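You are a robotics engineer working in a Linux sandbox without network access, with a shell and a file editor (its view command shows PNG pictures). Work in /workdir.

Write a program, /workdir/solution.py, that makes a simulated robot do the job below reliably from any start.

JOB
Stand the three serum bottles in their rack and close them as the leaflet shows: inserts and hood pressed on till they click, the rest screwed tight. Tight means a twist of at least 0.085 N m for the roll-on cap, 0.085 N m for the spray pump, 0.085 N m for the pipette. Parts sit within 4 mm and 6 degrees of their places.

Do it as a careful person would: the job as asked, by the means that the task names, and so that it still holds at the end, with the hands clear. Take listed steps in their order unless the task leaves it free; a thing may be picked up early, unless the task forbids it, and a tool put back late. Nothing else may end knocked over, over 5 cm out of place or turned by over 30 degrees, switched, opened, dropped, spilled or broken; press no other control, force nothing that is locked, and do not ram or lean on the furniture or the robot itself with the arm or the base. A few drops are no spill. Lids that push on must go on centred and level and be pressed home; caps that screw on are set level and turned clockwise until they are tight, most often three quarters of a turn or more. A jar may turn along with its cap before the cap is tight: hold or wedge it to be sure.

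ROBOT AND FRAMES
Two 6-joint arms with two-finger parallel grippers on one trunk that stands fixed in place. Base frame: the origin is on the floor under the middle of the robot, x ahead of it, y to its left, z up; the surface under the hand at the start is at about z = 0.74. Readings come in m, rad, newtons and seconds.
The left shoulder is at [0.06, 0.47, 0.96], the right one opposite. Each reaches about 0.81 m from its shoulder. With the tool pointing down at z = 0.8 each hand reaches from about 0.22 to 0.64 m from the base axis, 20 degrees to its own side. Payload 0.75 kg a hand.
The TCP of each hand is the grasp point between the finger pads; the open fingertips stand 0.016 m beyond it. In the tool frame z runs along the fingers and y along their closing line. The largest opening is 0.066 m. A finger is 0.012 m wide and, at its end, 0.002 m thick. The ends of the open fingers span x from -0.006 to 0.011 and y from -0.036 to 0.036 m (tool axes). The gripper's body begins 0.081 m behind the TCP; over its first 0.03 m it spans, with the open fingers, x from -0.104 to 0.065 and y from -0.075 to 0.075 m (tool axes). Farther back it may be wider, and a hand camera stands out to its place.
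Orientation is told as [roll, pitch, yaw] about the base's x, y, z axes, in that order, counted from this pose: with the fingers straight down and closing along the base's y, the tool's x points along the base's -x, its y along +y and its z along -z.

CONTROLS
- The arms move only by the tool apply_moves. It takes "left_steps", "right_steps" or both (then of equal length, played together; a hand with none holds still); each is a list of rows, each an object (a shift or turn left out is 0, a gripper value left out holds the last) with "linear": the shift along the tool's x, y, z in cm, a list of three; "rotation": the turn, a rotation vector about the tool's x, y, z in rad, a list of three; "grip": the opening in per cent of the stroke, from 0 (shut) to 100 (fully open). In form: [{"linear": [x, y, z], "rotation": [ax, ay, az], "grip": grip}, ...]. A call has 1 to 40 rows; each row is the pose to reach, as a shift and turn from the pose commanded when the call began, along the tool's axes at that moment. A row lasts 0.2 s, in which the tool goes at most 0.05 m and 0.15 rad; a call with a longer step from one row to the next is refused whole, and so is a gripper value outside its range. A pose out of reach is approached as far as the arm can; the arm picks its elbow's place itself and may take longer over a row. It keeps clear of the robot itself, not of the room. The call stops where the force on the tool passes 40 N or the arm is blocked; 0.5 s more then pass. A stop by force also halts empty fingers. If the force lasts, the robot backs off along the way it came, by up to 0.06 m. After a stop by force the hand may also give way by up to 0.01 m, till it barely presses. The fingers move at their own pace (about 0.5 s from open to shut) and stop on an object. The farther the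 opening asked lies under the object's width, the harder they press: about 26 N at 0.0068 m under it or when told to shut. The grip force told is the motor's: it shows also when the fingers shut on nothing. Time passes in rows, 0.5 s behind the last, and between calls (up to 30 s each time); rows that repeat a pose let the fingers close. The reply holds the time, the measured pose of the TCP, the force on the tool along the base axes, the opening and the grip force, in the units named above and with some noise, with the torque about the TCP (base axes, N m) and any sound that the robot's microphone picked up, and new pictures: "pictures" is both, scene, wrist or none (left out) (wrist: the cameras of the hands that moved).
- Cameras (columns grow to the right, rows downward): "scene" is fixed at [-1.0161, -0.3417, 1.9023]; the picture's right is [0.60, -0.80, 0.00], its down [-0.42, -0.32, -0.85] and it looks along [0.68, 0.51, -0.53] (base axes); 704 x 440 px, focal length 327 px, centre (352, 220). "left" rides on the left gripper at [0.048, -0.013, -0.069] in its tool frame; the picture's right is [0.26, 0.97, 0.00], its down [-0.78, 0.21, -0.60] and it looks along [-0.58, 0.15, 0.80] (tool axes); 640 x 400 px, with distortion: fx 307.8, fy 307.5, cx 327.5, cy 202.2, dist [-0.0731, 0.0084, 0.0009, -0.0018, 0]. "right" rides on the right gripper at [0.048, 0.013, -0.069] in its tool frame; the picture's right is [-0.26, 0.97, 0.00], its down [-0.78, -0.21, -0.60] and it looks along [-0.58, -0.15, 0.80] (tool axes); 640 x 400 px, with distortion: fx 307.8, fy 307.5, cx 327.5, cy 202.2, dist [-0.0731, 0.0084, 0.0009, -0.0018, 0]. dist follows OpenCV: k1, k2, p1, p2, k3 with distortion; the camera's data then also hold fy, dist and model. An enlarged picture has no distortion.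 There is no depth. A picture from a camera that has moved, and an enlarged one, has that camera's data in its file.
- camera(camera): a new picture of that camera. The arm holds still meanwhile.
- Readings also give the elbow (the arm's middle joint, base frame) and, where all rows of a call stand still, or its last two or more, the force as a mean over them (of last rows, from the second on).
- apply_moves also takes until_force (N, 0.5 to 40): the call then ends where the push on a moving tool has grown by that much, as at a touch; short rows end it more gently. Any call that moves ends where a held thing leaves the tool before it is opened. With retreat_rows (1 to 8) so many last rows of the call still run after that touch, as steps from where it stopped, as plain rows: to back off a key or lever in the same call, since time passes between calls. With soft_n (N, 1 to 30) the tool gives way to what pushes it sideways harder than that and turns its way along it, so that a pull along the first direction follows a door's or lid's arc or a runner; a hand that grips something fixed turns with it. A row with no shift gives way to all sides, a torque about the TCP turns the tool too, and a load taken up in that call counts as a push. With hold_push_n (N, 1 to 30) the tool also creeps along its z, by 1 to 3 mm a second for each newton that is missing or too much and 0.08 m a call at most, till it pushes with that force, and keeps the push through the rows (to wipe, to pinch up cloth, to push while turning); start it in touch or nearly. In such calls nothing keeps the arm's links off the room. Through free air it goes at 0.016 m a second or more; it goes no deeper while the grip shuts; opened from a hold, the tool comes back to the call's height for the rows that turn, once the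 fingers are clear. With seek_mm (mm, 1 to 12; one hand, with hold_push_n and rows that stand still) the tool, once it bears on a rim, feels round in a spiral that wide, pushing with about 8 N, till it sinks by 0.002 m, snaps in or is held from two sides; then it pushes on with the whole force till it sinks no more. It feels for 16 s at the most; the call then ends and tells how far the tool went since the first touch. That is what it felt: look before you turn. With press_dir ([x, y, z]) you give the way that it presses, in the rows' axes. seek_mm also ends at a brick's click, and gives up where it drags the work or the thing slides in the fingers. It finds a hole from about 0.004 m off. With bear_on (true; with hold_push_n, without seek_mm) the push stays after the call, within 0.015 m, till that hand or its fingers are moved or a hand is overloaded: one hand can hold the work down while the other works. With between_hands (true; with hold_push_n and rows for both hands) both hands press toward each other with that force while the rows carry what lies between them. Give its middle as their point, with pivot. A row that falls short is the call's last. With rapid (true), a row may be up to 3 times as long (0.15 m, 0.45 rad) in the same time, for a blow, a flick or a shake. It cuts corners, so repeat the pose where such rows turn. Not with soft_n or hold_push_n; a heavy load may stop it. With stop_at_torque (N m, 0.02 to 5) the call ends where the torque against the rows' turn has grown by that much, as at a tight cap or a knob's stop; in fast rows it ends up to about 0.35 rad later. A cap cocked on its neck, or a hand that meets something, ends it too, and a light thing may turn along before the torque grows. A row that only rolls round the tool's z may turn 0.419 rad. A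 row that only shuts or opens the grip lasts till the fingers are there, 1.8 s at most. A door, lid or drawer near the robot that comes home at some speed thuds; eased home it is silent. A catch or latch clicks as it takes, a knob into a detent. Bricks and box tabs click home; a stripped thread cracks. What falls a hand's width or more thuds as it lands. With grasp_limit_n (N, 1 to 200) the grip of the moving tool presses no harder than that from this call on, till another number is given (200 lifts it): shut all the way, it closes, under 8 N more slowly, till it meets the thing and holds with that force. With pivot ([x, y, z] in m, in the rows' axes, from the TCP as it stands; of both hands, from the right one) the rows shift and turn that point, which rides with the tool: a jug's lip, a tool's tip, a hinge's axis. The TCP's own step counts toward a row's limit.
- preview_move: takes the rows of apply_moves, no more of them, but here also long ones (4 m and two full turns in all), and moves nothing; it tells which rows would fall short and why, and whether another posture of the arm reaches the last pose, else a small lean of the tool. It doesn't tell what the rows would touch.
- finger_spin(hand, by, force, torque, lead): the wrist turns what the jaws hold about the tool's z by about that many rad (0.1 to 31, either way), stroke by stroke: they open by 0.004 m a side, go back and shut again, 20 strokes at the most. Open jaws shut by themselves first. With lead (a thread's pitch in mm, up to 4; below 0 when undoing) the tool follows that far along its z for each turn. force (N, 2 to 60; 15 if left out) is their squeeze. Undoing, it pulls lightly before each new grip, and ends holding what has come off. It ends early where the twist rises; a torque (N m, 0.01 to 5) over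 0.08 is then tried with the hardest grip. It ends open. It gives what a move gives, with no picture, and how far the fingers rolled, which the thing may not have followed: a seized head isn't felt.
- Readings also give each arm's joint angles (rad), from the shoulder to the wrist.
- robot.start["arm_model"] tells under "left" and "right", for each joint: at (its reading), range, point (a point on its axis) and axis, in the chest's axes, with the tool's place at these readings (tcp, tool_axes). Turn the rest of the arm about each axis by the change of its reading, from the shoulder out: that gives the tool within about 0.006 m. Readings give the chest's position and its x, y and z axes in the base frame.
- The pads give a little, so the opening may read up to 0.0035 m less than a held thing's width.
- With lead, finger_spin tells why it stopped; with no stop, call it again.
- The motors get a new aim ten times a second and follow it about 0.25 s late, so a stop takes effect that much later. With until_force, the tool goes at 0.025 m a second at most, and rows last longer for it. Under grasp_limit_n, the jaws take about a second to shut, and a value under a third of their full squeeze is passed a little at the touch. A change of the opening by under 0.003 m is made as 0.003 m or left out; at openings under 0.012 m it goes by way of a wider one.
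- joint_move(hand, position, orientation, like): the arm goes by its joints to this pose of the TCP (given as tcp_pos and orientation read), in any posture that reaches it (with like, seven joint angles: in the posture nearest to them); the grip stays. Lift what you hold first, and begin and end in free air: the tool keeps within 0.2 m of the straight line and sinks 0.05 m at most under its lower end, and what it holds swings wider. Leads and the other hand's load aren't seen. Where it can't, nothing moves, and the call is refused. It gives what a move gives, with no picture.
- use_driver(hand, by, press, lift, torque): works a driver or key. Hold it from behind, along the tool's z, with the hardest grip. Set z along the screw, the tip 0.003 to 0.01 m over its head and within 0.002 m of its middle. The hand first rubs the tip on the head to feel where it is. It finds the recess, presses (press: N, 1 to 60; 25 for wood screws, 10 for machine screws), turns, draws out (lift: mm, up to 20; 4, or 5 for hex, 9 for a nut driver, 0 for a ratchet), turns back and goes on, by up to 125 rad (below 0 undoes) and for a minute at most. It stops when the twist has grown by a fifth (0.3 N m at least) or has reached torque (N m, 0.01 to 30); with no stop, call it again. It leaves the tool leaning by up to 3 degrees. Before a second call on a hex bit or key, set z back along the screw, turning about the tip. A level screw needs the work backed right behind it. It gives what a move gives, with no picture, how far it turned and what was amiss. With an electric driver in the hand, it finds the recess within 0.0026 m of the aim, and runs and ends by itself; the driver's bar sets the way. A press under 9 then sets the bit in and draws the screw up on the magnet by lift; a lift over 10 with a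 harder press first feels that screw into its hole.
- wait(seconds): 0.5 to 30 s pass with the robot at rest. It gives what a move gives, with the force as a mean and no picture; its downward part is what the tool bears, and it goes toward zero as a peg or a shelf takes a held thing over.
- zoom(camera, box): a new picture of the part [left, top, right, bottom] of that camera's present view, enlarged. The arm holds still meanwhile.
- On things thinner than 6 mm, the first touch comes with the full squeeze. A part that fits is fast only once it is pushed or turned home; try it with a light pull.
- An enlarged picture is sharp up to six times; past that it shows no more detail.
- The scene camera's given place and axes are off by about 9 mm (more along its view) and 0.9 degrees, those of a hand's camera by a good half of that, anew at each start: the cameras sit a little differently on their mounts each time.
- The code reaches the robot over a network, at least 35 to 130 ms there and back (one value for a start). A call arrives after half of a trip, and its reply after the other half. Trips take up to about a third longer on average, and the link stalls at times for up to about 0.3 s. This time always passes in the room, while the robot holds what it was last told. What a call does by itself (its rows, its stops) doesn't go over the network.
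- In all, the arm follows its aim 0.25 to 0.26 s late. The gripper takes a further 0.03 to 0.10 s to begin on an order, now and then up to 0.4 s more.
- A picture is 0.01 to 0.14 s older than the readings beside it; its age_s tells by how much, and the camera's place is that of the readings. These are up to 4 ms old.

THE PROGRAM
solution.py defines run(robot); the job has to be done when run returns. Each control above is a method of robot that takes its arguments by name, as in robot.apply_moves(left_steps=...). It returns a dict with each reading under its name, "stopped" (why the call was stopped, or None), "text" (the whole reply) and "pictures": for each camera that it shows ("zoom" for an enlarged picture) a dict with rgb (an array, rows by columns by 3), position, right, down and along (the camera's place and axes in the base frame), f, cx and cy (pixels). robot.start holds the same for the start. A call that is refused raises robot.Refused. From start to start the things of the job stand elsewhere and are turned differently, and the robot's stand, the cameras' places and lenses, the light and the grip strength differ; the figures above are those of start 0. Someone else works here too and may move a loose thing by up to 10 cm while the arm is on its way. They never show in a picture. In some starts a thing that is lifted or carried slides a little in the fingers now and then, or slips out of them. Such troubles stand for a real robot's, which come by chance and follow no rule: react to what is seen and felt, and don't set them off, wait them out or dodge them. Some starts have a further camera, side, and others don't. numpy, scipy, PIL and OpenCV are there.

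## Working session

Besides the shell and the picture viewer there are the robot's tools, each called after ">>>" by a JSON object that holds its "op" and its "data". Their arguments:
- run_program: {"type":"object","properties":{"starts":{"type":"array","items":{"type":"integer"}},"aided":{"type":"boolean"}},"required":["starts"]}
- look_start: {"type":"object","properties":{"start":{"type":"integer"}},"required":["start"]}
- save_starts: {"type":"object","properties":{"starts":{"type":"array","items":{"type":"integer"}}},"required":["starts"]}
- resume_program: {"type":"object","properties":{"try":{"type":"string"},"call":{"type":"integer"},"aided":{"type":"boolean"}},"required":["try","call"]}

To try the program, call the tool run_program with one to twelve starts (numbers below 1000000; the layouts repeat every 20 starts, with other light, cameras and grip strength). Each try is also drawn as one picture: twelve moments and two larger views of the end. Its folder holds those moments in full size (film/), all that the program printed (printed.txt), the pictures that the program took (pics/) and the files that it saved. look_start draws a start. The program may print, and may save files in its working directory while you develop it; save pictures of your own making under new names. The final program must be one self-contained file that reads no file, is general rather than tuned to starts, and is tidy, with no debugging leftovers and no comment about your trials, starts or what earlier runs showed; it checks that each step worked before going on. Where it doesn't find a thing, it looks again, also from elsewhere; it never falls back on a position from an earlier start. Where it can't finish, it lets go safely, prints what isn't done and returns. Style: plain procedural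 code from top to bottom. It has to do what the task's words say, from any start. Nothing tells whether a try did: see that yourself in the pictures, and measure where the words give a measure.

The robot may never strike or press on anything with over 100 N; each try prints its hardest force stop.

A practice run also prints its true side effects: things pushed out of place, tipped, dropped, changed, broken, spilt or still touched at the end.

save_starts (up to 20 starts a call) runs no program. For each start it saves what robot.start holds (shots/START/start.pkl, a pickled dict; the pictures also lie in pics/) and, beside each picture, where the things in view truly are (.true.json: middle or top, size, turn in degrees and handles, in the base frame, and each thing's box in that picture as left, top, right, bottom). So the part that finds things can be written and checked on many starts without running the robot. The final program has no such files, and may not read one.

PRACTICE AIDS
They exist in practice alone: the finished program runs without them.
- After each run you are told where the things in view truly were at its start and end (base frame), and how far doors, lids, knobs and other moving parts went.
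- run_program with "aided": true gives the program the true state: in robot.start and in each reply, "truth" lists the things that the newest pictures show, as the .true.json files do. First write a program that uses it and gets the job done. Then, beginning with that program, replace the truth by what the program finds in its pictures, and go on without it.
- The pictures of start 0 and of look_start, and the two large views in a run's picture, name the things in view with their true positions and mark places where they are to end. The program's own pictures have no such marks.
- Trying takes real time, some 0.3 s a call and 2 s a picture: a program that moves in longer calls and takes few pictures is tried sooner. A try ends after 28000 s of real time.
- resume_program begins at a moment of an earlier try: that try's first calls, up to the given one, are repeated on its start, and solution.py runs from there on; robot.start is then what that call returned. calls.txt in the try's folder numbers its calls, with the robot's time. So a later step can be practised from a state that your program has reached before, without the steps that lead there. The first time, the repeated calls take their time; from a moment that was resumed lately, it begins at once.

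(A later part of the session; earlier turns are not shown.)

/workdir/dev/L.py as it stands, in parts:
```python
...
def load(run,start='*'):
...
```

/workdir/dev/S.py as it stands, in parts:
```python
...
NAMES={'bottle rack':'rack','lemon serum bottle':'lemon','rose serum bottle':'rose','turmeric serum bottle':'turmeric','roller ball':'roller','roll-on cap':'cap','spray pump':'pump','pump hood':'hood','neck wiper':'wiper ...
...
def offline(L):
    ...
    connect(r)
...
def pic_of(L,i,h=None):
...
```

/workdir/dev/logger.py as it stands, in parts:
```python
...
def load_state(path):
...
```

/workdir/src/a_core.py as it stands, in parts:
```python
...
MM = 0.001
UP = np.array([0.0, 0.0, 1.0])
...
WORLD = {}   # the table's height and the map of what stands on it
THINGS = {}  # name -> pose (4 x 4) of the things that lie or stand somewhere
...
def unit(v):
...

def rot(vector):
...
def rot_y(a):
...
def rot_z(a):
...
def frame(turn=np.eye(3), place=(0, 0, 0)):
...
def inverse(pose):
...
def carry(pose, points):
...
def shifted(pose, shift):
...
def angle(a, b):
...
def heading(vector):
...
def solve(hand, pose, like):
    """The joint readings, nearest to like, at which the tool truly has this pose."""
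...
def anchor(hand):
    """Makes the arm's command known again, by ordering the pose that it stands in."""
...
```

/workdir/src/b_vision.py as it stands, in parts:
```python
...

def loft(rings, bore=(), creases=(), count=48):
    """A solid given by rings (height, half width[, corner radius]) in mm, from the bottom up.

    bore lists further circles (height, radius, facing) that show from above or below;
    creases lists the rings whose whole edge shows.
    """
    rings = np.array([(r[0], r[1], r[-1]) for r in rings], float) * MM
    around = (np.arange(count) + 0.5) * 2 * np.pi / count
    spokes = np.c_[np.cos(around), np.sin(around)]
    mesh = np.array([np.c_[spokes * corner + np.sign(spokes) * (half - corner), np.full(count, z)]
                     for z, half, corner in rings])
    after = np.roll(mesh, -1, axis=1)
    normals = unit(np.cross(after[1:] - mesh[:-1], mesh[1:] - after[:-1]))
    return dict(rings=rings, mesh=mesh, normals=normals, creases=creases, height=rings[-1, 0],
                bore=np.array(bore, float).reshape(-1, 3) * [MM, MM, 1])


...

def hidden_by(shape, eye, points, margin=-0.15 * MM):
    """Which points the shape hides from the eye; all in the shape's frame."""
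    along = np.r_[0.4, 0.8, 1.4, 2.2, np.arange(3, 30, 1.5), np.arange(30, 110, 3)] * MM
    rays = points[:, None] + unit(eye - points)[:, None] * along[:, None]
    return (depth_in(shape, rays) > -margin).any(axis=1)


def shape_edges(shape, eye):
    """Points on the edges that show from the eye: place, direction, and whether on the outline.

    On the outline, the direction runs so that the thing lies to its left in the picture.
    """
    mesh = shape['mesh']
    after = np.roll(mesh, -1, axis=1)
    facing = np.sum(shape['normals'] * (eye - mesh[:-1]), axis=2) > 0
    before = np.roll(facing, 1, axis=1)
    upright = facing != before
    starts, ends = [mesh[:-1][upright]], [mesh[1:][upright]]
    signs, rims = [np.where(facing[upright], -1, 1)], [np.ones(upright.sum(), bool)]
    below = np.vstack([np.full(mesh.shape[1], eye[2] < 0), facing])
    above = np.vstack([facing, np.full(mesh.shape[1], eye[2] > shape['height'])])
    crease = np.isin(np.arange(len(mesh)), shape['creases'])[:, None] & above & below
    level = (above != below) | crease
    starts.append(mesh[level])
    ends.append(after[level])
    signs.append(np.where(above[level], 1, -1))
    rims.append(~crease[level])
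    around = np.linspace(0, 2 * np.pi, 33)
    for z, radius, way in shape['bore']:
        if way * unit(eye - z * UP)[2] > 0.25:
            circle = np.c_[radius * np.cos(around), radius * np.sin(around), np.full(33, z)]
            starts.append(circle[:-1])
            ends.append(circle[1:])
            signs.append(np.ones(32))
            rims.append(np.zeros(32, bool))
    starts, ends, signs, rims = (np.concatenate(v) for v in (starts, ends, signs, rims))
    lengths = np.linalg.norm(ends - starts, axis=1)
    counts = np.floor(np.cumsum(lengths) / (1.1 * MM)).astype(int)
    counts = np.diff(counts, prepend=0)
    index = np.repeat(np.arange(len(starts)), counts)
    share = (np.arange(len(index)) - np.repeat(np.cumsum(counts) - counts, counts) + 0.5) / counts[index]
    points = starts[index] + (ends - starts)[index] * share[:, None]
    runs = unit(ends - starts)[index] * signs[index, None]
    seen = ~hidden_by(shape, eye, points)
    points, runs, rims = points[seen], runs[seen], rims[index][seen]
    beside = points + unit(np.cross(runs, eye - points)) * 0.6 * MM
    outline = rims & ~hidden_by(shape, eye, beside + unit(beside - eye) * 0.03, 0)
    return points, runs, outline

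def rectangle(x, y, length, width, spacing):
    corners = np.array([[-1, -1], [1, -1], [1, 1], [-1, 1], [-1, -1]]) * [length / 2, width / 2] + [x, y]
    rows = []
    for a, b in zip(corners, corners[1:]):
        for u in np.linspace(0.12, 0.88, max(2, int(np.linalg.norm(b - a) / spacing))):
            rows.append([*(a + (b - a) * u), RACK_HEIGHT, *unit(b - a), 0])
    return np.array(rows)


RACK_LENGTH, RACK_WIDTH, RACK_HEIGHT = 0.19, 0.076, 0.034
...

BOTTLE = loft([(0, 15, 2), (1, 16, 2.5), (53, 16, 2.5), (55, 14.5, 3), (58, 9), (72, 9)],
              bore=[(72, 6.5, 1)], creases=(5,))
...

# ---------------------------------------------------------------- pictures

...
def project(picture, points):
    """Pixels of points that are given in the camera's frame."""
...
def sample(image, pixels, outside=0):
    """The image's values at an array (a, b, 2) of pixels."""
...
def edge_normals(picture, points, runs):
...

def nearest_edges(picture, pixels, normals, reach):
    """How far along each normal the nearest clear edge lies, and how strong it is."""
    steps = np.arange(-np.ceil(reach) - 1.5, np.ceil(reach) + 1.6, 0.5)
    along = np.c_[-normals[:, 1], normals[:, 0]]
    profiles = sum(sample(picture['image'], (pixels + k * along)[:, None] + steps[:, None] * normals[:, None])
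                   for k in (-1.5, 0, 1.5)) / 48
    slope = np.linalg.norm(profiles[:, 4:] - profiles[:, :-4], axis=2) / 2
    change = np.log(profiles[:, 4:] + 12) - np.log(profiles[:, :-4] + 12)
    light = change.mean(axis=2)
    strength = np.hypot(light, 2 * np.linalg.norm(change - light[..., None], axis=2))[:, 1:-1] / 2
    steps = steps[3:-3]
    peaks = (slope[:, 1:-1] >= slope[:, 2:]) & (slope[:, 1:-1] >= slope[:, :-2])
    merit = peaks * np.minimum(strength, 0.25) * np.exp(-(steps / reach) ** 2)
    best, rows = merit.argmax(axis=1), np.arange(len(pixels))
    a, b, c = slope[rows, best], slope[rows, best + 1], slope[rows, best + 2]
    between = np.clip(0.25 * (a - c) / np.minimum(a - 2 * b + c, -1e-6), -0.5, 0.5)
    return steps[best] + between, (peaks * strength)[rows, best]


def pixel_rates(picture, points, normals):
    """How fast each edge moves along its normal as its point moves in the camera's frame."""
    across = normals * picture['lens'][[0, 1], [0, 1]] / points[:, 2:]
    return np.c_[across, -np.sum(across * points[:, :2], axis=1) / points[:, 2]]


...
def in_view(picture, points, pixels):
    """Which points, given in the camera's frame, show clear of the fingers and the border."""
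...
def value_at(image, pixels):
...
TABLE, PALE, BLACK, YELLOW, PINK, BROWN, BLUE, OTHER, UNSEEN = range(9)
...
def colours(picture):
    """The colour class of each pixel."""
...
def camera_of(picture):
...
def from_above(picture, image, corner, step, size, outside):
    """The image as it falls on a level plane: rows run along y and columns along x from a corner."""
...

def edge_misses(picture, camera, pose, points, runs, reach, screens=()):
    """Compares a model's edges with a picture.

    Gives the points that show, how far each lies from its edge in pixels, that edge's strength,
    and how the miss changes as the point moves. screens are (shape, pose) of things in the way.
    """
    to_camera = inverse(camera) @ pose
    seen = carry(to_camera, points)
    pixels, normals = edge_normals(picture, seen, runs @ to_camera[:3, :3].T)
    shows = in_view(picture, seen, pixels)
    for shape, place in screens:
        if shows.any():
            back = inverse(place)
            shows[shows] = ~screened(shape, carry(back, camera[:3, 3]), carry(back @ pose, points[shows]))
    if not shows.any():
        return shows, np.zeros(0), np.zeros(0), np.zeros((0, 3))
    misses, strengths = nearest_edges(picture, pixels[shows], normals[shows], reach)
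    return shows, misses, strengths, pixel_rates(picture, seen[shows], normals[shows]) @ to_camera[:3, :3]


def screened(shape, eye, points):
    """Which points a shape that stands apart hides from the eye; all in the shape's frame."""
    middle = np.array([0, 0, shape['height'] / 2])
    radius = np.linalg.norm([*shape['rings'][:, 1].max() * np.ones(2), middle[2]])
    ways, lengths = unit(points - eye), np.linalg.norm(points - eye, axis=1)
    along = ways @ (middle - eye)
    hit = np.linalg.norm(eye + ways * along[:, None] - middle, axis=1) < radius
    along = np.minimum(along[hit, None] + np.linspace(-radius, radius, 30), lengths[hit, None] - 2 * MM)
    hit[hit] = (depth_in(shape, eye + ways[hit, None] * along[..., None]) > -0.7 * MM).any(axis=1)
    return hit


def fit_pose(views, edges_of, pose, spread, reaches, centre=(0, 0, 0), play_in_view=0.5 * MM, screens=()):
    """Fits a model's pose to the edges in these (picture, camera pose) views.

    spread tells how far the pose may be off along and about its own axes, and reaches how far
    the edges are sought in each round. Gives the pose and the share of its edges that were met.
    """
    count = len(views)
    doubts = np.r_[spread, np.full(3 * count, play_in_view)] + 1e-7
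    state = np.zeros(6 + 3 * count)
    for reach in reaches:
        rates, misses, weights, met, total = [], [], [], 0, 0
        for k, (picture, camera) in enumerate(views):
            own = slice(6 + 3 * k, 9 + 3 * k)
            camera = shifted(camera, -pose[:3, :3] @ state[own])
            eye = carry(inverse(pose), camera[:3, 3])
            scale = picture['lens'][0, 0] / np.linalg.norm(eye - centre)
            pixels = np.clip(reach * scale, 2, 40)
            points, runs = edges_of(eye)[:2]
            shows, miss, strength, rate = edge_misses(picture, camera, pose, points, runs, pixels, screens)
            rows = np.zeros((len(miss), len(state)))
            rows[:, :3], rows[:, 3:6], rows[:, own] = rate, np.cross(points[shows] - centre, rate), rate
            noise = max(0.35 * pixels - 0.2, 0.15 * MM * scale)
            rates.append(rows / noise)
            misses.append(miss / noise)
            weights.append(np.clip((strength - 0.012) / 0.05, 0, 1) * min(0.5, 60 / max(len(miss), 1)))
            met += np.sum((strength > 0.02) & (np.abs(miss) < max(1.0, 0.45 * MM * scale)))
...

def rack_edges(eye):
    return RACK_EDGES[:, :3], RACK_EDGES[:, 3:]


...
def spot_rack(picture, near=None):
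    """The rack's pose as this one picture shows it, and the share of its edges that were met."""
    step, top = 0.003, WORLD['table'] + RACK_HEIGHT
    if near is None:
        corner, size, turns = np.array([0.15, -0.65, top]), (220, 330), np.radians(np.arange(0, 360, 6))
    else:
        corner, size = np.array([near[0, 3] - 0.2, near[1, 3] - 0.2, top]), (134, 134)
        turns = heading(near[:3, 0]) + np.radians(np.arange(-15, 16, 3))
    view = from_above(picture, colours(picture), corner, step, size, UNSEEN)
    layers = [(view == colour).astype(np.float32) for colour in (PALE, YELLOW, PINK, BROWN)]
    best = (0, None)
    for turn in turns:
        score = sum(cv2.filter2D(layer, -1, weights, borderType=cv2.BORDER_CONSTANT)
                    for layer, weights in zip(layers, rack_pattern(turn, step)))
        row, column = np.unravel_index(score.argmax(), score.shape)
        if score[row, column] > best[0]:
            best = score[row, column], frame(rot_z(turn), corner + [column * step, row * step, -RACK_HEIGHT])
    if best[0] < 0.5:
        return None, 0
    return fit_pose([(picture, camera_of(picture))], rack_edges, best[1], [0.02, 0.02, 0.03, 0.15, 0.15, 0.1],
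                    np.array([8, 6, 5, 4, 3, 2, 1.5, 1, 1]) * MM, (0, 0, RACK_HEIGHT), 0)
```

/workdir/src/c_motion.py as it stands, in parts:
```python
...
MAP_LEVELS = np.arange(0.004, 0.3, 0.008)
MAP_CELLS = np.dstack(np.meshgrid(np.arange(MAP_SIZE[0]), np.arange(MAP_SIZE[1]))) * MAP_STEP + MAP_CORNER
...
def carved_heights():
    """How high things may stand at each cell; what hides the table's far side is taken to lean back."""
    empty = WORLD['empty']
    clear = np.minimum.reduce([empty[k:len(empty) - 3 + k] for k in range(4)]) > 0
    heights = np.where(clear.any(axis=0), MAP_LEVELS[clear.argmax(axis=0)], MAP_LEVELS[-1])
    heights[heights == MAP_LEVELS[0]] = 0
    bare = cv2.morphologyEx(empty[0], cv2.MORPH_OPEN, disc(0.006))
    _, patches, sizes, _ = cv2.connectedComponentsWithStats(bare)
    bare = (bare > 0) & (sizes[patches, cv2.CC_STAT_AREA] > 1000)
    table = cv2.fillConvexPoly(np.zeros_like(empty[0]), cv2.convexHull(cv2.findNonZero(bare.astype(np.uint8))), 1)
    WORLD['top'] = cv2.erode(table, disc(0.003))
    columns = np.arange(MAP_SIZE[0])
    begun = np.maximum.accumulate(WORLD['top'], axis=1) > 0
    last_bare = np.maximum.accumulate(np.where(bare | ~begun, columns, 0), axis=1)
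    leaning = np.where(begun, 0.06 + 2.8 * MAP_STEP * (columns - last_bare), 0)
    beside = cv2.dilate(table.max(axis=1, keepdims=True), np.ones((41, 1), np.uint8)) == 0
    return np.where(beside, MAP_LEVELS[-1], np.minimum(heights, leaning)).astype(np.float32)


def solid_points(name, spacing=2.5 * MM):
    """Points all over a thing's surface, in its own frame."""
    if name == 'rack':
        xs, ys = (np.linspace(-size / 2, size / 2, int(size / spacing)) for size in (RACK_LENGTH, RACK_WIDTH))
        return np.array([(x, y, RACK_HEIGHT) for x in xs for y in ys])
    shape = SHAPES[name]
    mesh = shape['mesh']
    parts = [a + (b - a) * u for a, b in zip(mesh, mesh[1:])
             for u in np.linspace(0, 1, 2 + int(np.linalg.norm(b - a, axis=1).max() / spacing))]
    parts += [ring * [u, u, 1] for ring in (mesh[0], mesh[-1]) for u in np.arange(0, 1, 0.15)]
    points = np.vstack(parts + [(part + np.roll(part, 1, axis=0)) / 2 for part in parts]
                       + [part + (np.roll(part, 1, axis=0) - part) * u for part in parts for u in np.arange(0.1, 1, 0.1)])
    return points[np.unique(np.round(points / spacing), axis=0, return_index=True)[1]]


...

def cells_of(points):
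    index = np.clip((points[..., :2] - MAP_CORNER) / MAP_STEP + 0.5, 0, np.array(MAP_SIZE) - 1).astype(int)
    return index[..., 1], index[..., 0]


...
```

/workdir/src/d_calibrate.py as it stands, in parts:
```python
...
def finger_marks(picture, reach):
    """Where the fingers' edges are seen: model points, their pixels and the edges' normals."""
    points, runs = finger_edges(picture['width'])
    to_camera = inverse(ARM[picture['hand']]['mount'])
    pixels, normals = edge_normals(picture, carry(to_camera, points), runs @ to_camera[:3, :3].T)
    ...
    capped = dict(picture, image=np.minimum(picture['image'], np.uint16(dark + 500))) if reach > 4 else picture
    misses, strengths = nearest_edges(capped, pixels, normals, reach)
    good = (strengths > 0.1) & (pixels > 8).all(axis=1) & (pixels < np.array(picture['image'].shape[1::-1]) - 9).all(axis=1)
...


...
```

View /tmp/m.png

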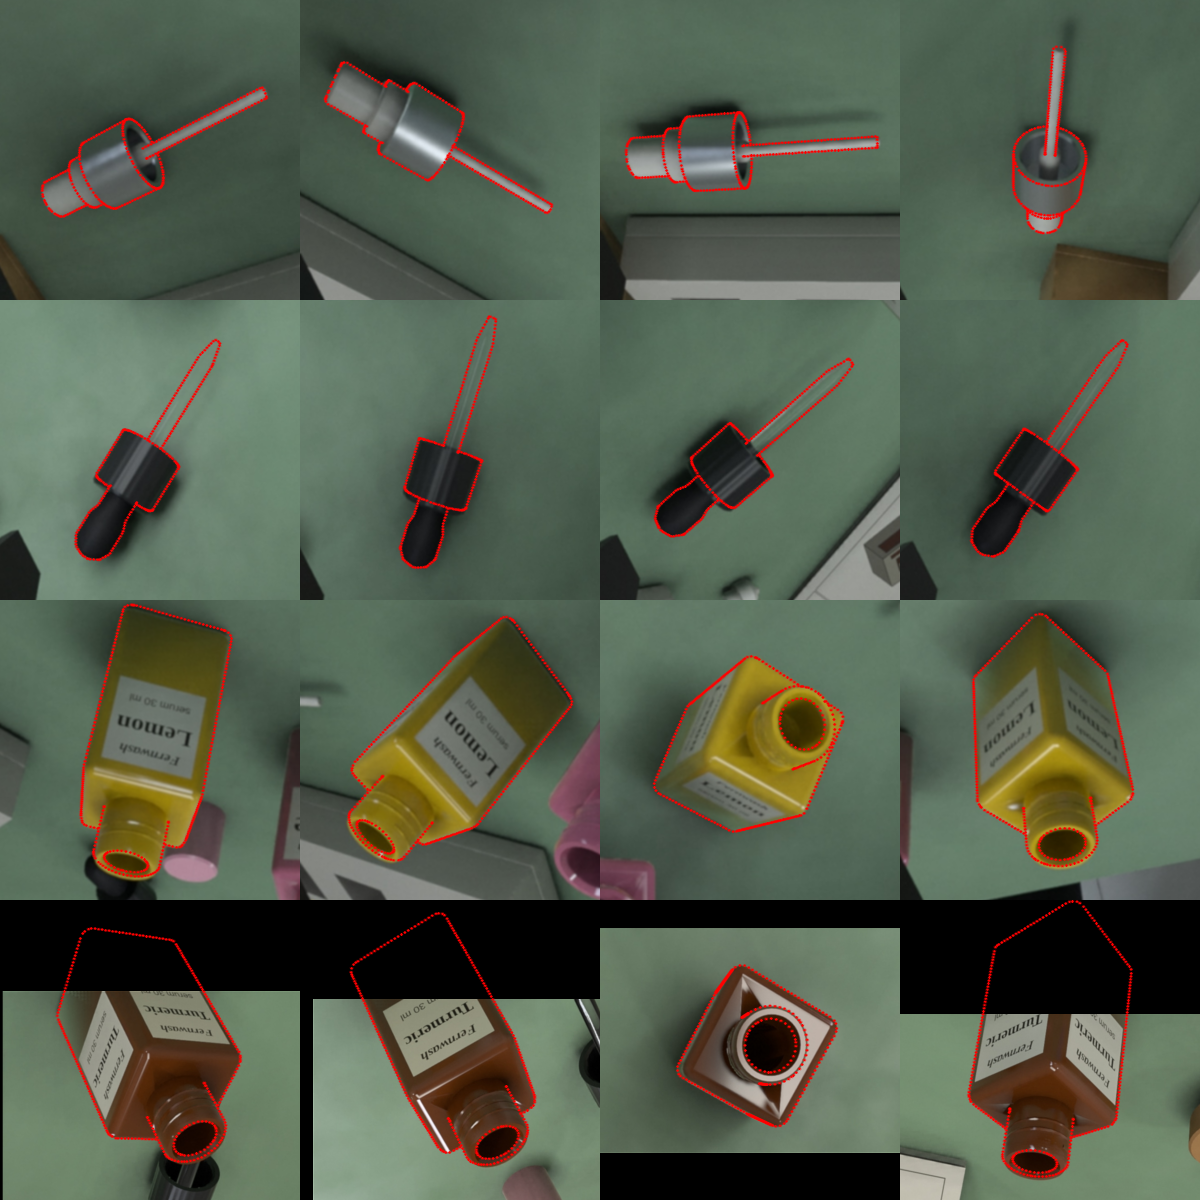

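```bash
cd /workdir
python3 - <<'EOF'
p='src/b_vision.py'; s=open(p).read()
a=s.index("def loft("); b=s.index("def hidden_by")
s=s[:a]+'''def loft(rings, bore=(), creases=(), glass=0, stretch=0):
    """A solid given by rings (height, half width[, corner radius]) in mm, from the bottom up.

    bore lists further circles (height, radius, facing) that show from above or below, and creases
    the rings whose whole edge shows. Up to the height glass it is clear; stretch lengthens it along x.
    """
    rings = np.array([(r[0], r[1], r[-1]) for r in rings], float) * MM
    around = (np.arange(48) + 0.5) * 2 * np.pi / 48
    spokes = np.c_[np.cos(around), np.sin(around)]
    mesh = np.array([np.c_[spokes * corner + np.sign(spokes) * (half - corner + np.array([stretch * MM, 0])),
                           np.full(48, z)] for z, half, corner in rings])
    after = np.roll(mesh, -1, axis=1)
    normals = unit(np.cross(after[1:] - mesh[:-1], mesh[1:] - after[:-1]))
    return dict(rings=rings, mesh=mesh, normals=normals, creases=creases, glass=glass * MM, stretch=stretch * MM,
                height=rings[-1, 0], radius=rings[:, 1].max(), middle=UP * (rings[-1, 0] + glass * MM) / 2,
                bore=np.array(bore, float).reshape(-1, 3) * [MM, MM, 1])


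def depth_in(shape, points):
    """How far these points, given in the shape's frame, lie inside it."""
    z, half, corner = shape['rings'].T
    z = z + np.arange(len(z)) * 1e-9
    half, corner = np.interp(points[..., 2], z, half), np.interp(points[..., 2], z, corner)
    a, b = np.abs(points[..., 0]) - half - shape['stretch'] + corner, np.abs(points[..., 1]) - half + corner
    sideways = corner - np.hypot(np.maximum(a, 0), np.maximum(b, 0)) - np.minimum(np.maximum(a, b), 0)
    return np.minimum(sideways, np.minimum(points[..., 2] - z[0], z[-1] - points[..., 2]))


'''+s[b:]
s=s.replace('''    """Points on the edges that show from the eye: place, direction, and whether on the outline.

    On the outline, the direction runs so that the thing lies to its left in the picture.
    """''','''    """Points on the edges that show from the eye, and the edges' directions there."""''')
a=s.index("    signs, rims = [np.where(facing"); b=s.index("def rectangle")
s=s[:a]+'''    below = np.vstack([np.full(mesh.shape[1], eye[2] < 0), facing])
    above = np.vstack([facing, np.full(mesh.shape[1], eye[2] > shape['height'])])
    level = (above != below) | np.isin(np.arange(len(mesh)), shape['creases'])[:, None] & above
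    starts.append(mesh[level])
    ends.append(after[level])
    around = np.linspace(0, 2 * np.pi, 49)
    for z, radius, way in shape['bore']:
        if way * unit(eye - z * UP)[2] > 0.25:
            circle = np.c_[radius * np.cos(around), radius * np.sin(around), np.full(49, z)]
            starts.append(circle[:-1])
            ends.append(circle[1:])
    starts, ends = np.vstack(starts), np.vstack(ends)
    counts = np.diff(np.floor(np.cumsum(np.linalg.norm(ends - starts, axis=1)) / (1.1 * MM)).astype(int), prepend=0)
    index = np.repeat(np.arange(len(starts)), counts)
    share = (np.arange(len(index)) - np.repeat(np.cumsum(counts) - counts, counts) + 0.5) / counts[index]
    points = starts[index] + (ends - starts)[index] * share[:, None]
    seen = ~hidden_by(shape, eye, points) & (points[:, 2] >= shape['glass'])
    return points[seen], unit(ends - starts)[index][seen]


'''+s[b:]
s=s.replace("def hidden_by(shape, eye, points, margin=-0.15 * MM):","def hidden_by(shape, eye, points):").replace("(depth_in(shape, rays) > -margin)","(depth_in(shape, rays) > 0.15 * MM)")
a=s.index("BOTTLE = loft"); b=s.index("# ---------------------------------------------------------------- pictures")
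s=s[:a]+'''BOTTLE = loft([(0, 14.2, 1.2), (0.6, 15.4, 2.4), (2.2, 16, 3), (54.6, 16, 3), (56.4, 15.3, 2.3), (57.1, 13.6, 0.6),
               (57.1, 9.1), (71.4, 9.1), (72, 8.5)], bore=[(72, 6.2, 1)])
SHAPES = {
    'rack': loft([(0, 38, 0), (34, 38, 0)], stretch=57),
    'lemon': BOTTLE, 'rose': BOTTLE, 'turmeric': BOTTLE,
    'roller': loft([(0, 5.3), (0.8, 5.95), (8, 5.95), (8, 8.65), (16, 8.65), (19, 6.3), (19, 4.6), (21, 3.6),
                    (22.4, 2.1), (23, 0.3)], creases=(3,)),
    'wiper': loft([(0, 5.3), (0.8, 5.95), (9, 5.95), (9, 8.85), (13, 8.85)], bore=[(13, 6, 1), (0, 3.8, -1)],
                  creases=(4,)),
    'cap': loft([(0, 12.5), (33, 12.5), (34, 11.5)], bore=[(0, 10.2, -1)]),
    'pump': loft([(0, 1.8), (45.5, 1.8), (45.5, 12.55), (63.3, 12.55), (63.9, 12), (63.9, 9.1), (70.7, 9.1),
                  (70.7, 6.9), (84.7, 6.9), (85.5, 6.1)], creases=(2,)),
    'hood': loft([(0, 11.6), (25.3, 11.6), (26.3, 10.6)], bore=[(0, 9.4, -1)], creases=(2,)),
    'pipette': loft([(0, 1.3), (8, 2.8), (46.7, 2.8), (46.7, 12.45), (65.5, 12.45), (66.1, 11.8), (66.1, 5.85),
                     (74.5, 5.9), (79, 7.3), (88.5, 7.3), (92.3, 5.1), (94.1, 1.5)], glass=46.6),
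}
BOTTLES = ('lemon', 'rose', 'turmeric')


'''+s[b:]
s=s.replace("""    middle = np.array([0, 0, shape['height'] / 2])
    radius = np.linalg.norm([*shape['rings'][:, 1].max() * np.ones(2), middle[2]])
""","""    middle = UP * shape['height'] / 2
    radius = np.linalg.norm([shape['radius'] + shape['stretch'], shape['radius'], middle[2]])
""").replace("""    along = np.minimum(along[hit, None] + np.linspace(-radius, radius, 30), lengths[hit, None] - 2 * MM)
    hit[hit] = (depth_in(shape, eye + ways[hit, None] * along[..., None]) > -0.7 * MM).any(axis=1)""","""    along = np.minimum(along[hit, None] + np.arange(-radius, radius, 3 * MM), lengths[hit, None] - 2 * MM)
    hit[hit] = (depth_in(shape, eye + ways[hit, None] * along[..., None]) > -0.7 * MM).any(axis=1)""")
s=s.replace("points, runs = edges_of(eye)[:2]","points, runs = edges_of(eye)")
open(p,'w').write(s)
p='src/c_motion.py'; s=open(p).read()
a=s.index("def solid_points"); b=s.index("def cells_of")
s=s[:a]+'''def solid_points(shape, spacing=2.5 * MM):
    """Points all over a thing's surface, in its own frame."""
    mesh = shape['mesh']
    mesh = np.concatenate([mesh[:1] * [0, 0, 1], mesh, mesh[-1:] * [0, 0, 1]])
    rings = np.array([a + (b - a) * u for a, b in zip(mesh, mesh[1:])
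                      for u in np.linspace(0, 1, 2 + int(np.linalg.norm(b - a, axis=1).max() / spacing))])
    sides = np.roll(rings, 1, axis=1) - rings
    shares = np.linspace(0, 1, 2 + int(np.linalg.norm(sides, axis=2).max() / spacing))
    points = (rings + sides * shares[:, None, None, None]).reshape(-1, 3)
    return points[np.unique(np.round(points / spacing), axis=0, return_index=True)[1]]


SOLIDS = {name: solid_points(shape) for name, shape in SHAPES.items()}


'''+s[b:]
s=s.replace("""    return np.where(beside, MAP_LEVELS[-1], np.minimum(heights, leaning)).astype(np.float32)""","""    at_robot = MAP_CELLS[..., 0] < 0.15
    return np.where(beside | at_robot, MAP_LEVELS[-1], np.minimum(heights, leaning)).astype(np.float32)""")
open(p,'w').write(s)
EOF
cat > src/e_find.py <<'EOF'


# ---------------------------------------------------------- finding things

HUE_OF = {'lemon': YELLOW, 'rose': PINK, 'turmeric': BROWN, 'roller': PALE, 'wiper': BLUE, 'cap': YELLOW,
          'pump': PALE, 'hood': PINK, 'pipette': BLACK}
VOTE_CORNER, VOTE_STEP, VOTE_SIZE = np.array([0.2, -0.7]), 0.002, (280, 520)
VOTE_LEVELS = np.array([5, 11, 18, 30, 46, 64]) * MM
LYING, INVERTED = rot_y(np.pi / 2), rot_y(np.pi)


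def resting(name, turn, x, y):
    """A thing's pose when it rests on the table, turned so, with its middle over this place."""
    lowest = (SHAPES[name]['mesh'] @ turn[2]).min()
    return frame(turn, np.r_[(x, y) - (turn @ SHAPES[name]['middle'])[:2], WORLD['table'] - lowest])


def middle_of(name, pose=None):
    return carry(THINGS[name] if pose is None else pose, SHAPES[name]['middle'])


def is_lying(pose):
    return abs(pose[2, 2]) < 0.7


def colour_votes(pictures):
    """For each level and colour, the share of the pictures that show that colour at each cell."""
    counts = np.zeros((len(VOTE_LEVELS), UNSEEN + 1, *VOTE_SIZE[::-1]), np.uint8)
    for picture in pictures:
        labels = colours(picture)
        for count, level in zip(counts, VOTE_LEVELS):
            view = from_above(picture, labels, np.r_[VOTE_CORNER, WORLD['table'] + level], VOTE_STEP, VOTE_SIZE, UNSEEN)
            count += view == np.arange(UNSEEN + 1, dtype=np.uint8)[:, None, None]
    return counts[:, :UNSEEN] / np.maximum(len(pictures) - counts[:, UNSEEN:], 2).astype(np.float32)


def likely_poses(name, votes, upset):
    """Resting poses at which the thing's colour fills its shape and ends at its outline."""
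    shape = SHAPES[name]
    turns = [rot_z(a) for a in np.radians(np.arange(0, 90, 10) if name in BOTTLES else [0]) if name not in ('pump', 'pipette')]
    if name not in (*BOTTLES, 'wiper', 'hood') or upset:
        turns += [rot_z(a) @ LYING for a in np.radians(np.arange(0, 360, 12))]
    span = np.arange(-30, 31) * VOTE_STEP
    grid = np.dstack([*np.meshgrid(span, span), np.zeros((61, 61))])
    own = votes[:, HUE_OF[name]]
    filled = own + np.minimum(votes[:, PALE], 2 * own) if name in BOTTLES else own
    found = []
    for turn in turns:
        back = inverse(resting(name, turn, 0, 0))
        points = carry(back, grid + UP * (WORLD['table'] + VOTE_LEVELS)[:, None, None, None])
        depth = np.where(points[..., 2] < shape['glass'], -1, depth_in(shape, points))
        inside, around = depth > 0, (depth < -3 * MM) & (depth > -9 * MM)
        score = sum(cv2.filter2D(layer, -1, (a / inside.sum() - b / around.sum()).astype(np.float32))
                    for layer, a, b in zip(filled, inside, around) if b.any())
        for _ in range(3):
            row, column = np.unravel_index(score.argmax(), score.shape)
            found.append((score[row, column], resting(name, turn, *(VOTE_CORNER + np.array([column, row]) * VOTE_STEP))))
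            score[max(row - 12, 0):row + 13, max(column - 12, 0):column + 13] = -1
    distinct = []
    for score, pose in sorted(found, key=lambda option: -option[0]):
        if score > 0.15 and all(np.linalg.norm(middle_of(name, pose) - middle_of(name, other)) > 0.015
                                or angle(pose[:3, 2], other[:3, 2]) > 0.9 for _, other in distinct):
            distinct.append((score, pose))
    return distinct[:6]


def colour_match(name, pose, picture):
    """The share of the thing that shows in its colour, or None if the picture doesn't show its place."""
    shape = SHAPES[name]
    points = SOLIDS[name][SOLIDS[name][:, 2] > shape['glass']][::5]
    points = carry(inverse(camera_of(picture)) @ pose, shape['middle'] + (points - shape['middle']) * 0.8)
    pixels = project(picture, points)
    shows = in_view(picture, points, pixels)
    if shows.mean() < 0.75:
        return None
    labels = value_at(colours(picture), pixels[shows])
    own = np.mean(labels == HUE_OF[name])
    return own + min(own, np.mean(labels == PALE)) * (name in BOTTLES)


def others(*names):
    return [(SHAPES[name], pose) for name, pose in THINGS.items() if name not in names]


def fit_resting(name, pose, pictures, reaches=(5, 4, 3, 2, 1.2, 0.8, 0.6)):
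    """Refines the pose of a thing that rests on the table; gives it and the share of edges met."""
    shape = SHAPES[name]
    spread = [0.0015, 0.006, 0.006, 0.15, 0.01, 0] if is_lying(pose) else [0.006, 0.006, 0.0015, 0, 0, 0.15 * (name in BOTTLES)]
    return fit_pose([(picture, camera_of(picture)) for picture in pictures], lambda eye: shape_edges(shape, eye),
                    pose, spread, np.array(reaches) * MM, shape['middle'], screens=others(name))


def reversed_pose(name, pose):
    """The pose with the thing's ends changed over."""
    return resting(name, rot_z(np.pi) @ pose[:3, :3] if is_lying(pose) else pose[:3, :3] @ INVERTED, *middle_of(name, pose)[:2])


def find(name, pictures, votes, upset=False):
    """The thing's pose as these pictures show it, or None."""
    best = (0, None)
    for score, pose in likely_poses(name, votes, upset):
        if any(np.linalg.norm(middle_of(name, pose) - middle_of(other)) < 0.012 for other in THINGS if other != name):
            continue
        merits = [(colour_match(name, pose, picture) or 0) / np.linalg.norm(camera_of(picture)[:3, 3] - pose[:3, 3])
                  for picture in pictures]
        chosen = [pictures[k] for k in np.argsort(merits)[::-1][:5] if merits[k] > 0]
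        if len(chosen) > 1:
            pose, share = fit_resting(name, pose, chosen)
            WORLD.setdefault('dbg', []).append((name, score, share, middle_of(name, pose), pose[:3, 2]))
            if share > 0.55 and score + share > best[0]:
                best = (score + share, pose)
    return best[1] if best[0] > 1.0 else None
EOF
cd dev; cat > c7.py <<'EOF'
from S import *
import sys
def truth(L):
    T={}
    for e in L:
        for t in e[3].get('truth',[]) if isinstance(e[3].get('truth',[]),list) else []:
            if t['name'] in NAMES: T.setdefault(NAMES[t['name']],t)
    return T
for st in (3,1):
    L=load(8,st); offline(L); load_state(f'cal{st}.pkl')
    pics=[pic_of(L,i) for i,e in enumerate(L) if i and e[3]['pictures']]
    t=time.time(); V=colour_votes(pics); print(time.time()-t)
    for name in HUE_OF:
        WORLD['dbg']=[]; t=time.time(); p=find(name,pics,V)
        if p is not None: THINGS[name]=p
        print(name,'%.1fs'%(time.time()-t),' | '.join('%.2f %.2f (%d,%d) %s'%(a,b,c[0]*1000,c[1]*1000,'up' if d[2]>.7 else '%d'%np.degrees(heading(d))) for _,a,b,c,d in WORLD['dbg'][:4]))
EOF
python3 c7.py
```

```text
1.6415071487426758
lemon 0.6s 0.49 0.79 (362,-113) up | 0.43 0.24 (579,-212) up | 0.36 0.24 (559,247) up
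rose 0.6s 0.51 0.08 (425,-38) up | 0.43 0.75 (347,-45) up | 0.32 0.43 (685,-25) up | 0.31 0.22 (694,-230) up
turmeric 0.5s 0.42 0.78 (493,76) up | 0.35 0.24 (528,165) up | 0.31 0.42 (702,309) up
roller 0.9s 0.74 0.52 (576,-125) up | 0.74 0.40 (578,-125) -174 | 0.73 0.70 (577,-125) 29 | 0.70 0.44 (577,-124) -132
wiper 0.1s 0.76 0.70 (402,108) up
cap 1.1s 0.67 0.86 (580,-215) 67 | 0.66 0.80 (580,-216) -112 | 0.51 0.26 (586,-211) 13 | 0.50 0.33 (589,-216) -40
pump 1.3s 0.61 0.27 (387,-281) 90 | 0.58 0.77 (382,-239) -82 | 0.51 0.27 (443,147) 117 | 0.50 0.30 (425,168) -31
hood 0.2s 0.65 0.72 (421,-43) up | 0.15 0.41 (690,-243) up
pipette 1.2s 0.53 0.81 (489,-32) -114 | 0.41 0.33 (499,-16) 52 | 0.38 0.26 (491,-11) 101 | 0.34 0.23 (489,-55) -80
1.4140424728393555
lemon 0.5s 0.49 0.26 (550,248) up | 0.48 0.80 (586,-156) up | 0.45 0.25 (280,-232) up
rose 0.5s 0.50 0.26 (424,-40) up | 0.49 0.79 (404,-106) up | 0.34 0.34 (687,-156) up
turmeric 0.5s 0.44 0.76 (584,-284) up | 0.43 0.27 (523,162) up | 0.36 0.53 (700,303) up
roller 0.8s 0.73 0.50 (339,-102) up | 0.71 0.75 (339,-102) -39 | 0.68 0.50 (339,-103) 114 | 0.66 0.47 (340,-102) 149
wiper 0.1s 0.75 0.67 (317,-166) up
cap 1.0s 0.63 0.91 (278,-231) -54 | 0.63 0.74 (278,-232) 125 | 0.49 0.43 (278,-236) 7 | 0.49 0.39 (281,-246) -119
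pump 1.2s 0.55 0.23 (350,-219) -28 | 0.54 0.54 (385,-244) 136 | 0.51 0.47 (387,-240) 143 | 0.49 0.27 (664,-42) -108
hood 0.2s 0.61 0.76 (423,-38) up | 0.21 0.49 (399,-98) up
pipette 1.1s 0.50 0.81 (380,-412) 55 | 0.42 0.43 (369,-434) -100 | 0.39 0.39 (366,-409) 120 | 0.38 0.36 (360,-427) -154
```

```bash
cd /workdir && python3 - <<'EOF'
p='src/b_vision.py'; s=open(p).read()
a=s.index("def nearest_edges"); b=s.index("def pixel_rates")
s=s[:a]+'''def edges_along(picture, pixels, normals, reach):
    """Steps along the normals, and at each the strength of an edge there and its exact place."""
    steps = np.arange(-np.ceil(reach) - 1.5, np.ceil(reach) + 1.6, 0.5)
    along = np.c_[-normals[:, 1], normals[:, 0]]
    profiles = sum(sample(picture['image'], (pixels + k * along)[:, None] + steps[:, None] * normals[:, None])
                   for k in (-1.5, 0, 1.5)) / 48
    slope = np.linalg.norm(profiles[:, 4:] - profiles[:, :-4], axis=2)
    change = np.log(profiles[:, 4:] + 12) - np.log(profiles[:, :-4] + 12)
    light = change.mean(axis=2)
    strengths = np.hypot(light, 2 * np.linalg.norm(change - light[..., None], axis=2))[:, 1:-1] / 2
    a, b, c = slope[:, :-2], slope[:, 1:-1], slope[:, 2:]
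    places = steps[3:-3] + np.clip(0.25 * (a - c) / np.minimum(a - 2 * b + c, -1e-6), -0.5, 0.5)
    return steps[3:-3], strengths * (b >= a) * (b >= c), places


def nearest_edges(steps, strengths, places):
    """How far along each normal the nearest clear edge lies, and how strong it is."""
    best = (np.minimum(strengths, 0.25) * np.exp(-(steps / steps[-1]) ** 2)).argmax(axis=1)
    return places[np.arange(len(best)), best], strengths[np.arange(len(best)), best]


'''+s[b:]
a=s.index("def edge_misses"); b=s.index("def screened")
s=s[:a]+'''def compare_edges(picture, camera, pose, points, runs, reach, screens):
    """Compares a model's edges with a picture; screens are the (shape, pose) of things in the way.

    Gives the points that show, how their pixels move as they move, and the edges found near them.
    """
    to_camera = inverse(camera) @ pose
    seen = carry(to_camera, points)
    pixels, normals = edge_normals(picture, seen, runs @ to_camera[:3, :3].T)
    shows = in_view(picture, seen, pixels) if len(points) else np.zeros(0, bool)
    for shape, place in screens:
        if shows.any():
            back = inverse(place)
            shows[shows] = ~screened(shape, carry(back, camera[:3, 3]), carry(back @ pose, points[shows]))
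    if shows.sum() < 5:
        return None
    rates = pixel_rates(picture, seen[shows], normals[shows]) @ to_camera[:3, :3]
    return points[shows], rates, edges_along(picture, pixels[shows], normals[shows], reach)


'''+s[b:]
a=s.index("def fit_pose"); b=s.index("def rack_edges")
s=s[:a]+'''def boldest_step(sightings, doubts, state):
    """The step, out of many tried, that lays the model on the strongest edges."""
    rates, merits = [], []
    for rate, (steps, strengths, _), _ in sightings:
        merit = ndimage.maximum_filter1d(np.minimum(strengths, 0.12), 1 + 2 * (len(steps) // 24), axis=1)
        merit = cv2.resize(ndimage.gaussian_filter1d(merit, len(steps) / 30, axis=1), (41, len(merit)))
        merits.append(np.pad(merit - merit.mean(axis=1, keepdims=True), ((0, 0), (1, 1)))[::2])
        rates.append(rate[::2, :6] / steps[-1] * 20)
    rates, merits = np.vstack(rates), np.vstack(merits)
    size = np.minimum(doubts[:6], 12 / (np.sqrt(np.mean(rates ** 2, axis=0)) + 1e-9))
    best = np.zeros(6)
    for share in (1, 0.4, 0.15):
        trials = best + np.r_[np.zeros((1, 6)), WORLD['chance'].normal(size=(500, 6))] * size * share
        scores = merits[np.arange(len(merits)), np.clip(trials @ rates.T + 21.5, 0, 42).astype(int)].mean(axis=1)
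        best = trials[np.argmax(scores - 0.0005 * np.sum(((state[:6] + trials) / doubts[:6]) ** 2, axis=1))]
    return np.r_[best, np.zeros(len(state) - 6)]


def closest_step(sightings, doubts, state):
    """The step that lays the model on its nearest edges."""
    rates, misses, weights = [], [], []
    for rate, edges, scale in sightings:
        miss, strength = nearest_edges(*edges)
        noise = max(0.35 * edges[0][-1] - 0.2, 0.15 * MM * scale)
        rates.append(rate / noise)
        misses.append(miss / noise)
        weights.append(np.clip((strength - 0.012) / 0.05, 0, 1) * min(0.5, 60 / len(miss)))
    rates, misses, weights = np.vstack(rates), np.concatenate(misses), np.concatenate(weights)
    step = np.zeros(len(state))
    for _ in range(6):
        trust = weights / (1 + ((misses - rates @ step) / 2) ** 2) ** 2
        step = np.linalg.solve(rates.T @ (rates * trust[:, None]) + np.diag(doubts ** -2),
                               rates.T @ (trust * misses) - state / doubts ** 2)
    return step


def fit_pose(views, edges_of, pose, spread, centre, bold=(), close=(2, 1.4, 1, 0.7, 0.6), slack=0.5, screens=()):
    """Fits a model's pose to the edges in these (picture, camera pose) views.

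    spread tells how far the pose may be off along and about its own axes through centre. bold and
    close tell how far the edges are sought in each round, and slack how far a camera may be off (mm).
    Gives the pose and the share of its edges that were met.
    """
    doubts = np.r_[spread, np.full(3 * len(views), slack * MM)] + 1e-7
    state = np.zeros(len(doubts))
    for reach, stepper in [(r, boldest_step) for r in bold] + [(r, closest_step) for r in close]:
        sightings = []
        for k, (picture, camera) in enumerate(views):
            own = slice(6 + 3 * k, 9 + 3 * k)
            camera = shifted(camera, -pose[:3, :3] @ state[own])
            eye = carry(inverse(pose), camera[:3, 3])
            scale = picture['lens'][0, 0] / np.linalg.norm(eye - centre)
            found = compare_edges(picture, camera, pose, *edges_of(eye), np.clip(reach * MM * scale, 2, 60), screens)
            if found:
                points, rate, edges = found
                rates = np.zeros((len(points), len(state)))
                rates[:, :3], rates[:, 3:6], rates[:, own] = rate, np.cross(points - centre, rate), rate
                sightings.append((rates, edges, scale))
        if not sightings:
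            return pose, 0.0
        step = stepper(sightings, doubts, state)
        state += step
        pose = pose @ frame(rot(step[3:6]), step[:3] + centre - rot(step[3:6]) @ centre)
    met = [(strength > 0.025) & (np.abs(miss) < max(0.8, 0.45 * MM * scale))
           for _, edges, scale in sightings for miss, strength in [nearest_edges(*edges)]]
    return pose, sum(m.sum() for m in met) / max(sum(len(m) for m in met), 30)


'''+s[b:]
s=s.replace("""                    np.array([8, 6, 5, 4, 3, 2, 1.5, 1, 1]) * MM, (0, 0, RACK_HEIGHT), 0)""","""                    UP * RACK_HEIGHT, close=(8, 6, 5, 4, 3, 2, 1.5, 1, 1), slack=0)""")
open(p,'w').write(s)
p='src/d_calibrate.py'; s=open(p).read()
s=s.replace("nearest_edges(capped, pixels, normals, reach)","nearest_edges(*edges_along(capped, pixels, normals, reach))")
open(p,'w').write(s)
p='src/e_find.py'; s=open(p).read()
s=s.replace("def fit_resting(name, pose, pictures, reaches=(5, 4, 3, 2, 1.2, 0.8, 0.6)):","def fit_resting(name, pose, pictures):")
s=s.replace("pose, spread, np.array(reaches) * MM, shape['middle'], screens=others(name))","pose, spread, shape['middle'], bold=(7, 4), screens=others(name))")
s=s.replace("0.0015, 0.006, 0.006, 0.15, 0.01, 0]","0.0015, 0.004, 0.004, 0.25, 0.01, 0]").replace("[0.006, 0.006, 0.0015, 0, 0,","[0.004, 0.004, 0.0015, 0, 0,")
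s=s.replace("""        score = sum(cv2.filter2D(layer, -1, (a / inside.sum() - b / around.sum()).astype(np.float32))
                    for layer, a, b in zip(filled, inside, around) if b.any())
""","""        score = sum(cv2.filter2D(full, -1, (a / inside.sum() - 0.5 * b / around.sum()).astype(np.float32))
                    - cv2.filter2D(solid, -1, (0.7 * b / around.sum()).astype(np.float32))
                    for full, solid, a, b in zip(filled, covered, inside, around) if b.any())
""").replace("    found = []\n    for turn in turns:","    covered = np.clip(1 - 3 * votes[:, TABLE], 0, 1)\n    found = []\n    for turn in turns:")
s=s.replace("return distinct[:6]","return [(score, pose) for score, pose in distinct[:8] if score > distinct[0][0] - 0.25]")
open(p,'w').write(s)
EOF
cd dev; python3 c7.py
```

```text
1.5104780197143555
lemon 0.8s 0.65 0.71 (362,-113) up | 0.51 0.24 (578,-212) up | 0.43 0.32 (320,339) up
rose 0.7s 0.57 0.69 (347,-45) up | 0.56 0.07 (428,-38) up
turmeric 0.8s 0.54 0.66 (494,76) up | 0.48 0.21 (528,165) up | 0.30 0.31 (513,115) up
roller 1.4s 0.82 0.46 (576,-124) up | 0.81 0.40 (578,-124) -135 | 0.80 0.65 (577,-125) 29 | 0.75 0.37 (578,-125) 149
wiper 0.1s 0.82 0.64 (402,108) up
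cap 1.6s 0.72 0.75 (580,-216) -112 | 0.72 0.82 (580,-215) 67 | 0.53 0.32 (581,-217) 16 | 0.51 0.30 (587,-213) -51
pump 2.0s 0.68 0.23 (381,-284) 94 | 0.67 0.72 (382,-239) -82 | 0.55 0.19 (443,147) 118 | 0.55 0.17 (396,-251) -114
hood 0.1s 0.70 0.64 (421,-43) up
pipette 1.7s 0.58 0.77 (489,-32) -114 | 0.45 0.29 (495,-21) 67 | 0.39 0.23 (488,-15) 119 | 0.39 0.18 (492,-50) -48
1.3535346984863281
lemon 0.8s 0.59 0.73 (586,-156) up | 0.58 0.24 (555,245) up | 0.53 0.23 (282,-226) up
rose 0.7s 0.68 0.75 (405,-106) up | 0.56 0.20 (423,-45) up
turmeric 0.7s 0.52 0.20 (524,162) up | 0.51 0.70 (584,-284) up
roller 1.3s 0.81 0.48 (338,-101) up | 0.78 0.70 (339,-102) -39 | 0.75 0.40 (340,-98) 100 | 0.74 0.47 (340,-103) 141
wiper 0.1s 0.83 0.62 (317,-166) up
cap 1.6s 0.72 0.88 (278,-231) -54 | 0.70 0.70 (278,-232) 125 | 0.52 0.32 (557,266) 68 | 0.52 0.34 (280,-238) -13
pump 1.9s 0.62 0.71 (386,-242) 139 | 0.62 0.22 (352,-221) -33 | 0.51 0.22 (423,163) 30 | 0.51 0.17 (458,175) -152
hood 0.1s 0.66 0.70 (423,-38) up
pipette 1.5s 0.55 0.78 (380,-412) 55 | 0.46 0.34 (369,-434) -103 | 0.43 0.32 (357,-429) -152 | 0.42 0.29 (367,-410) 123
```

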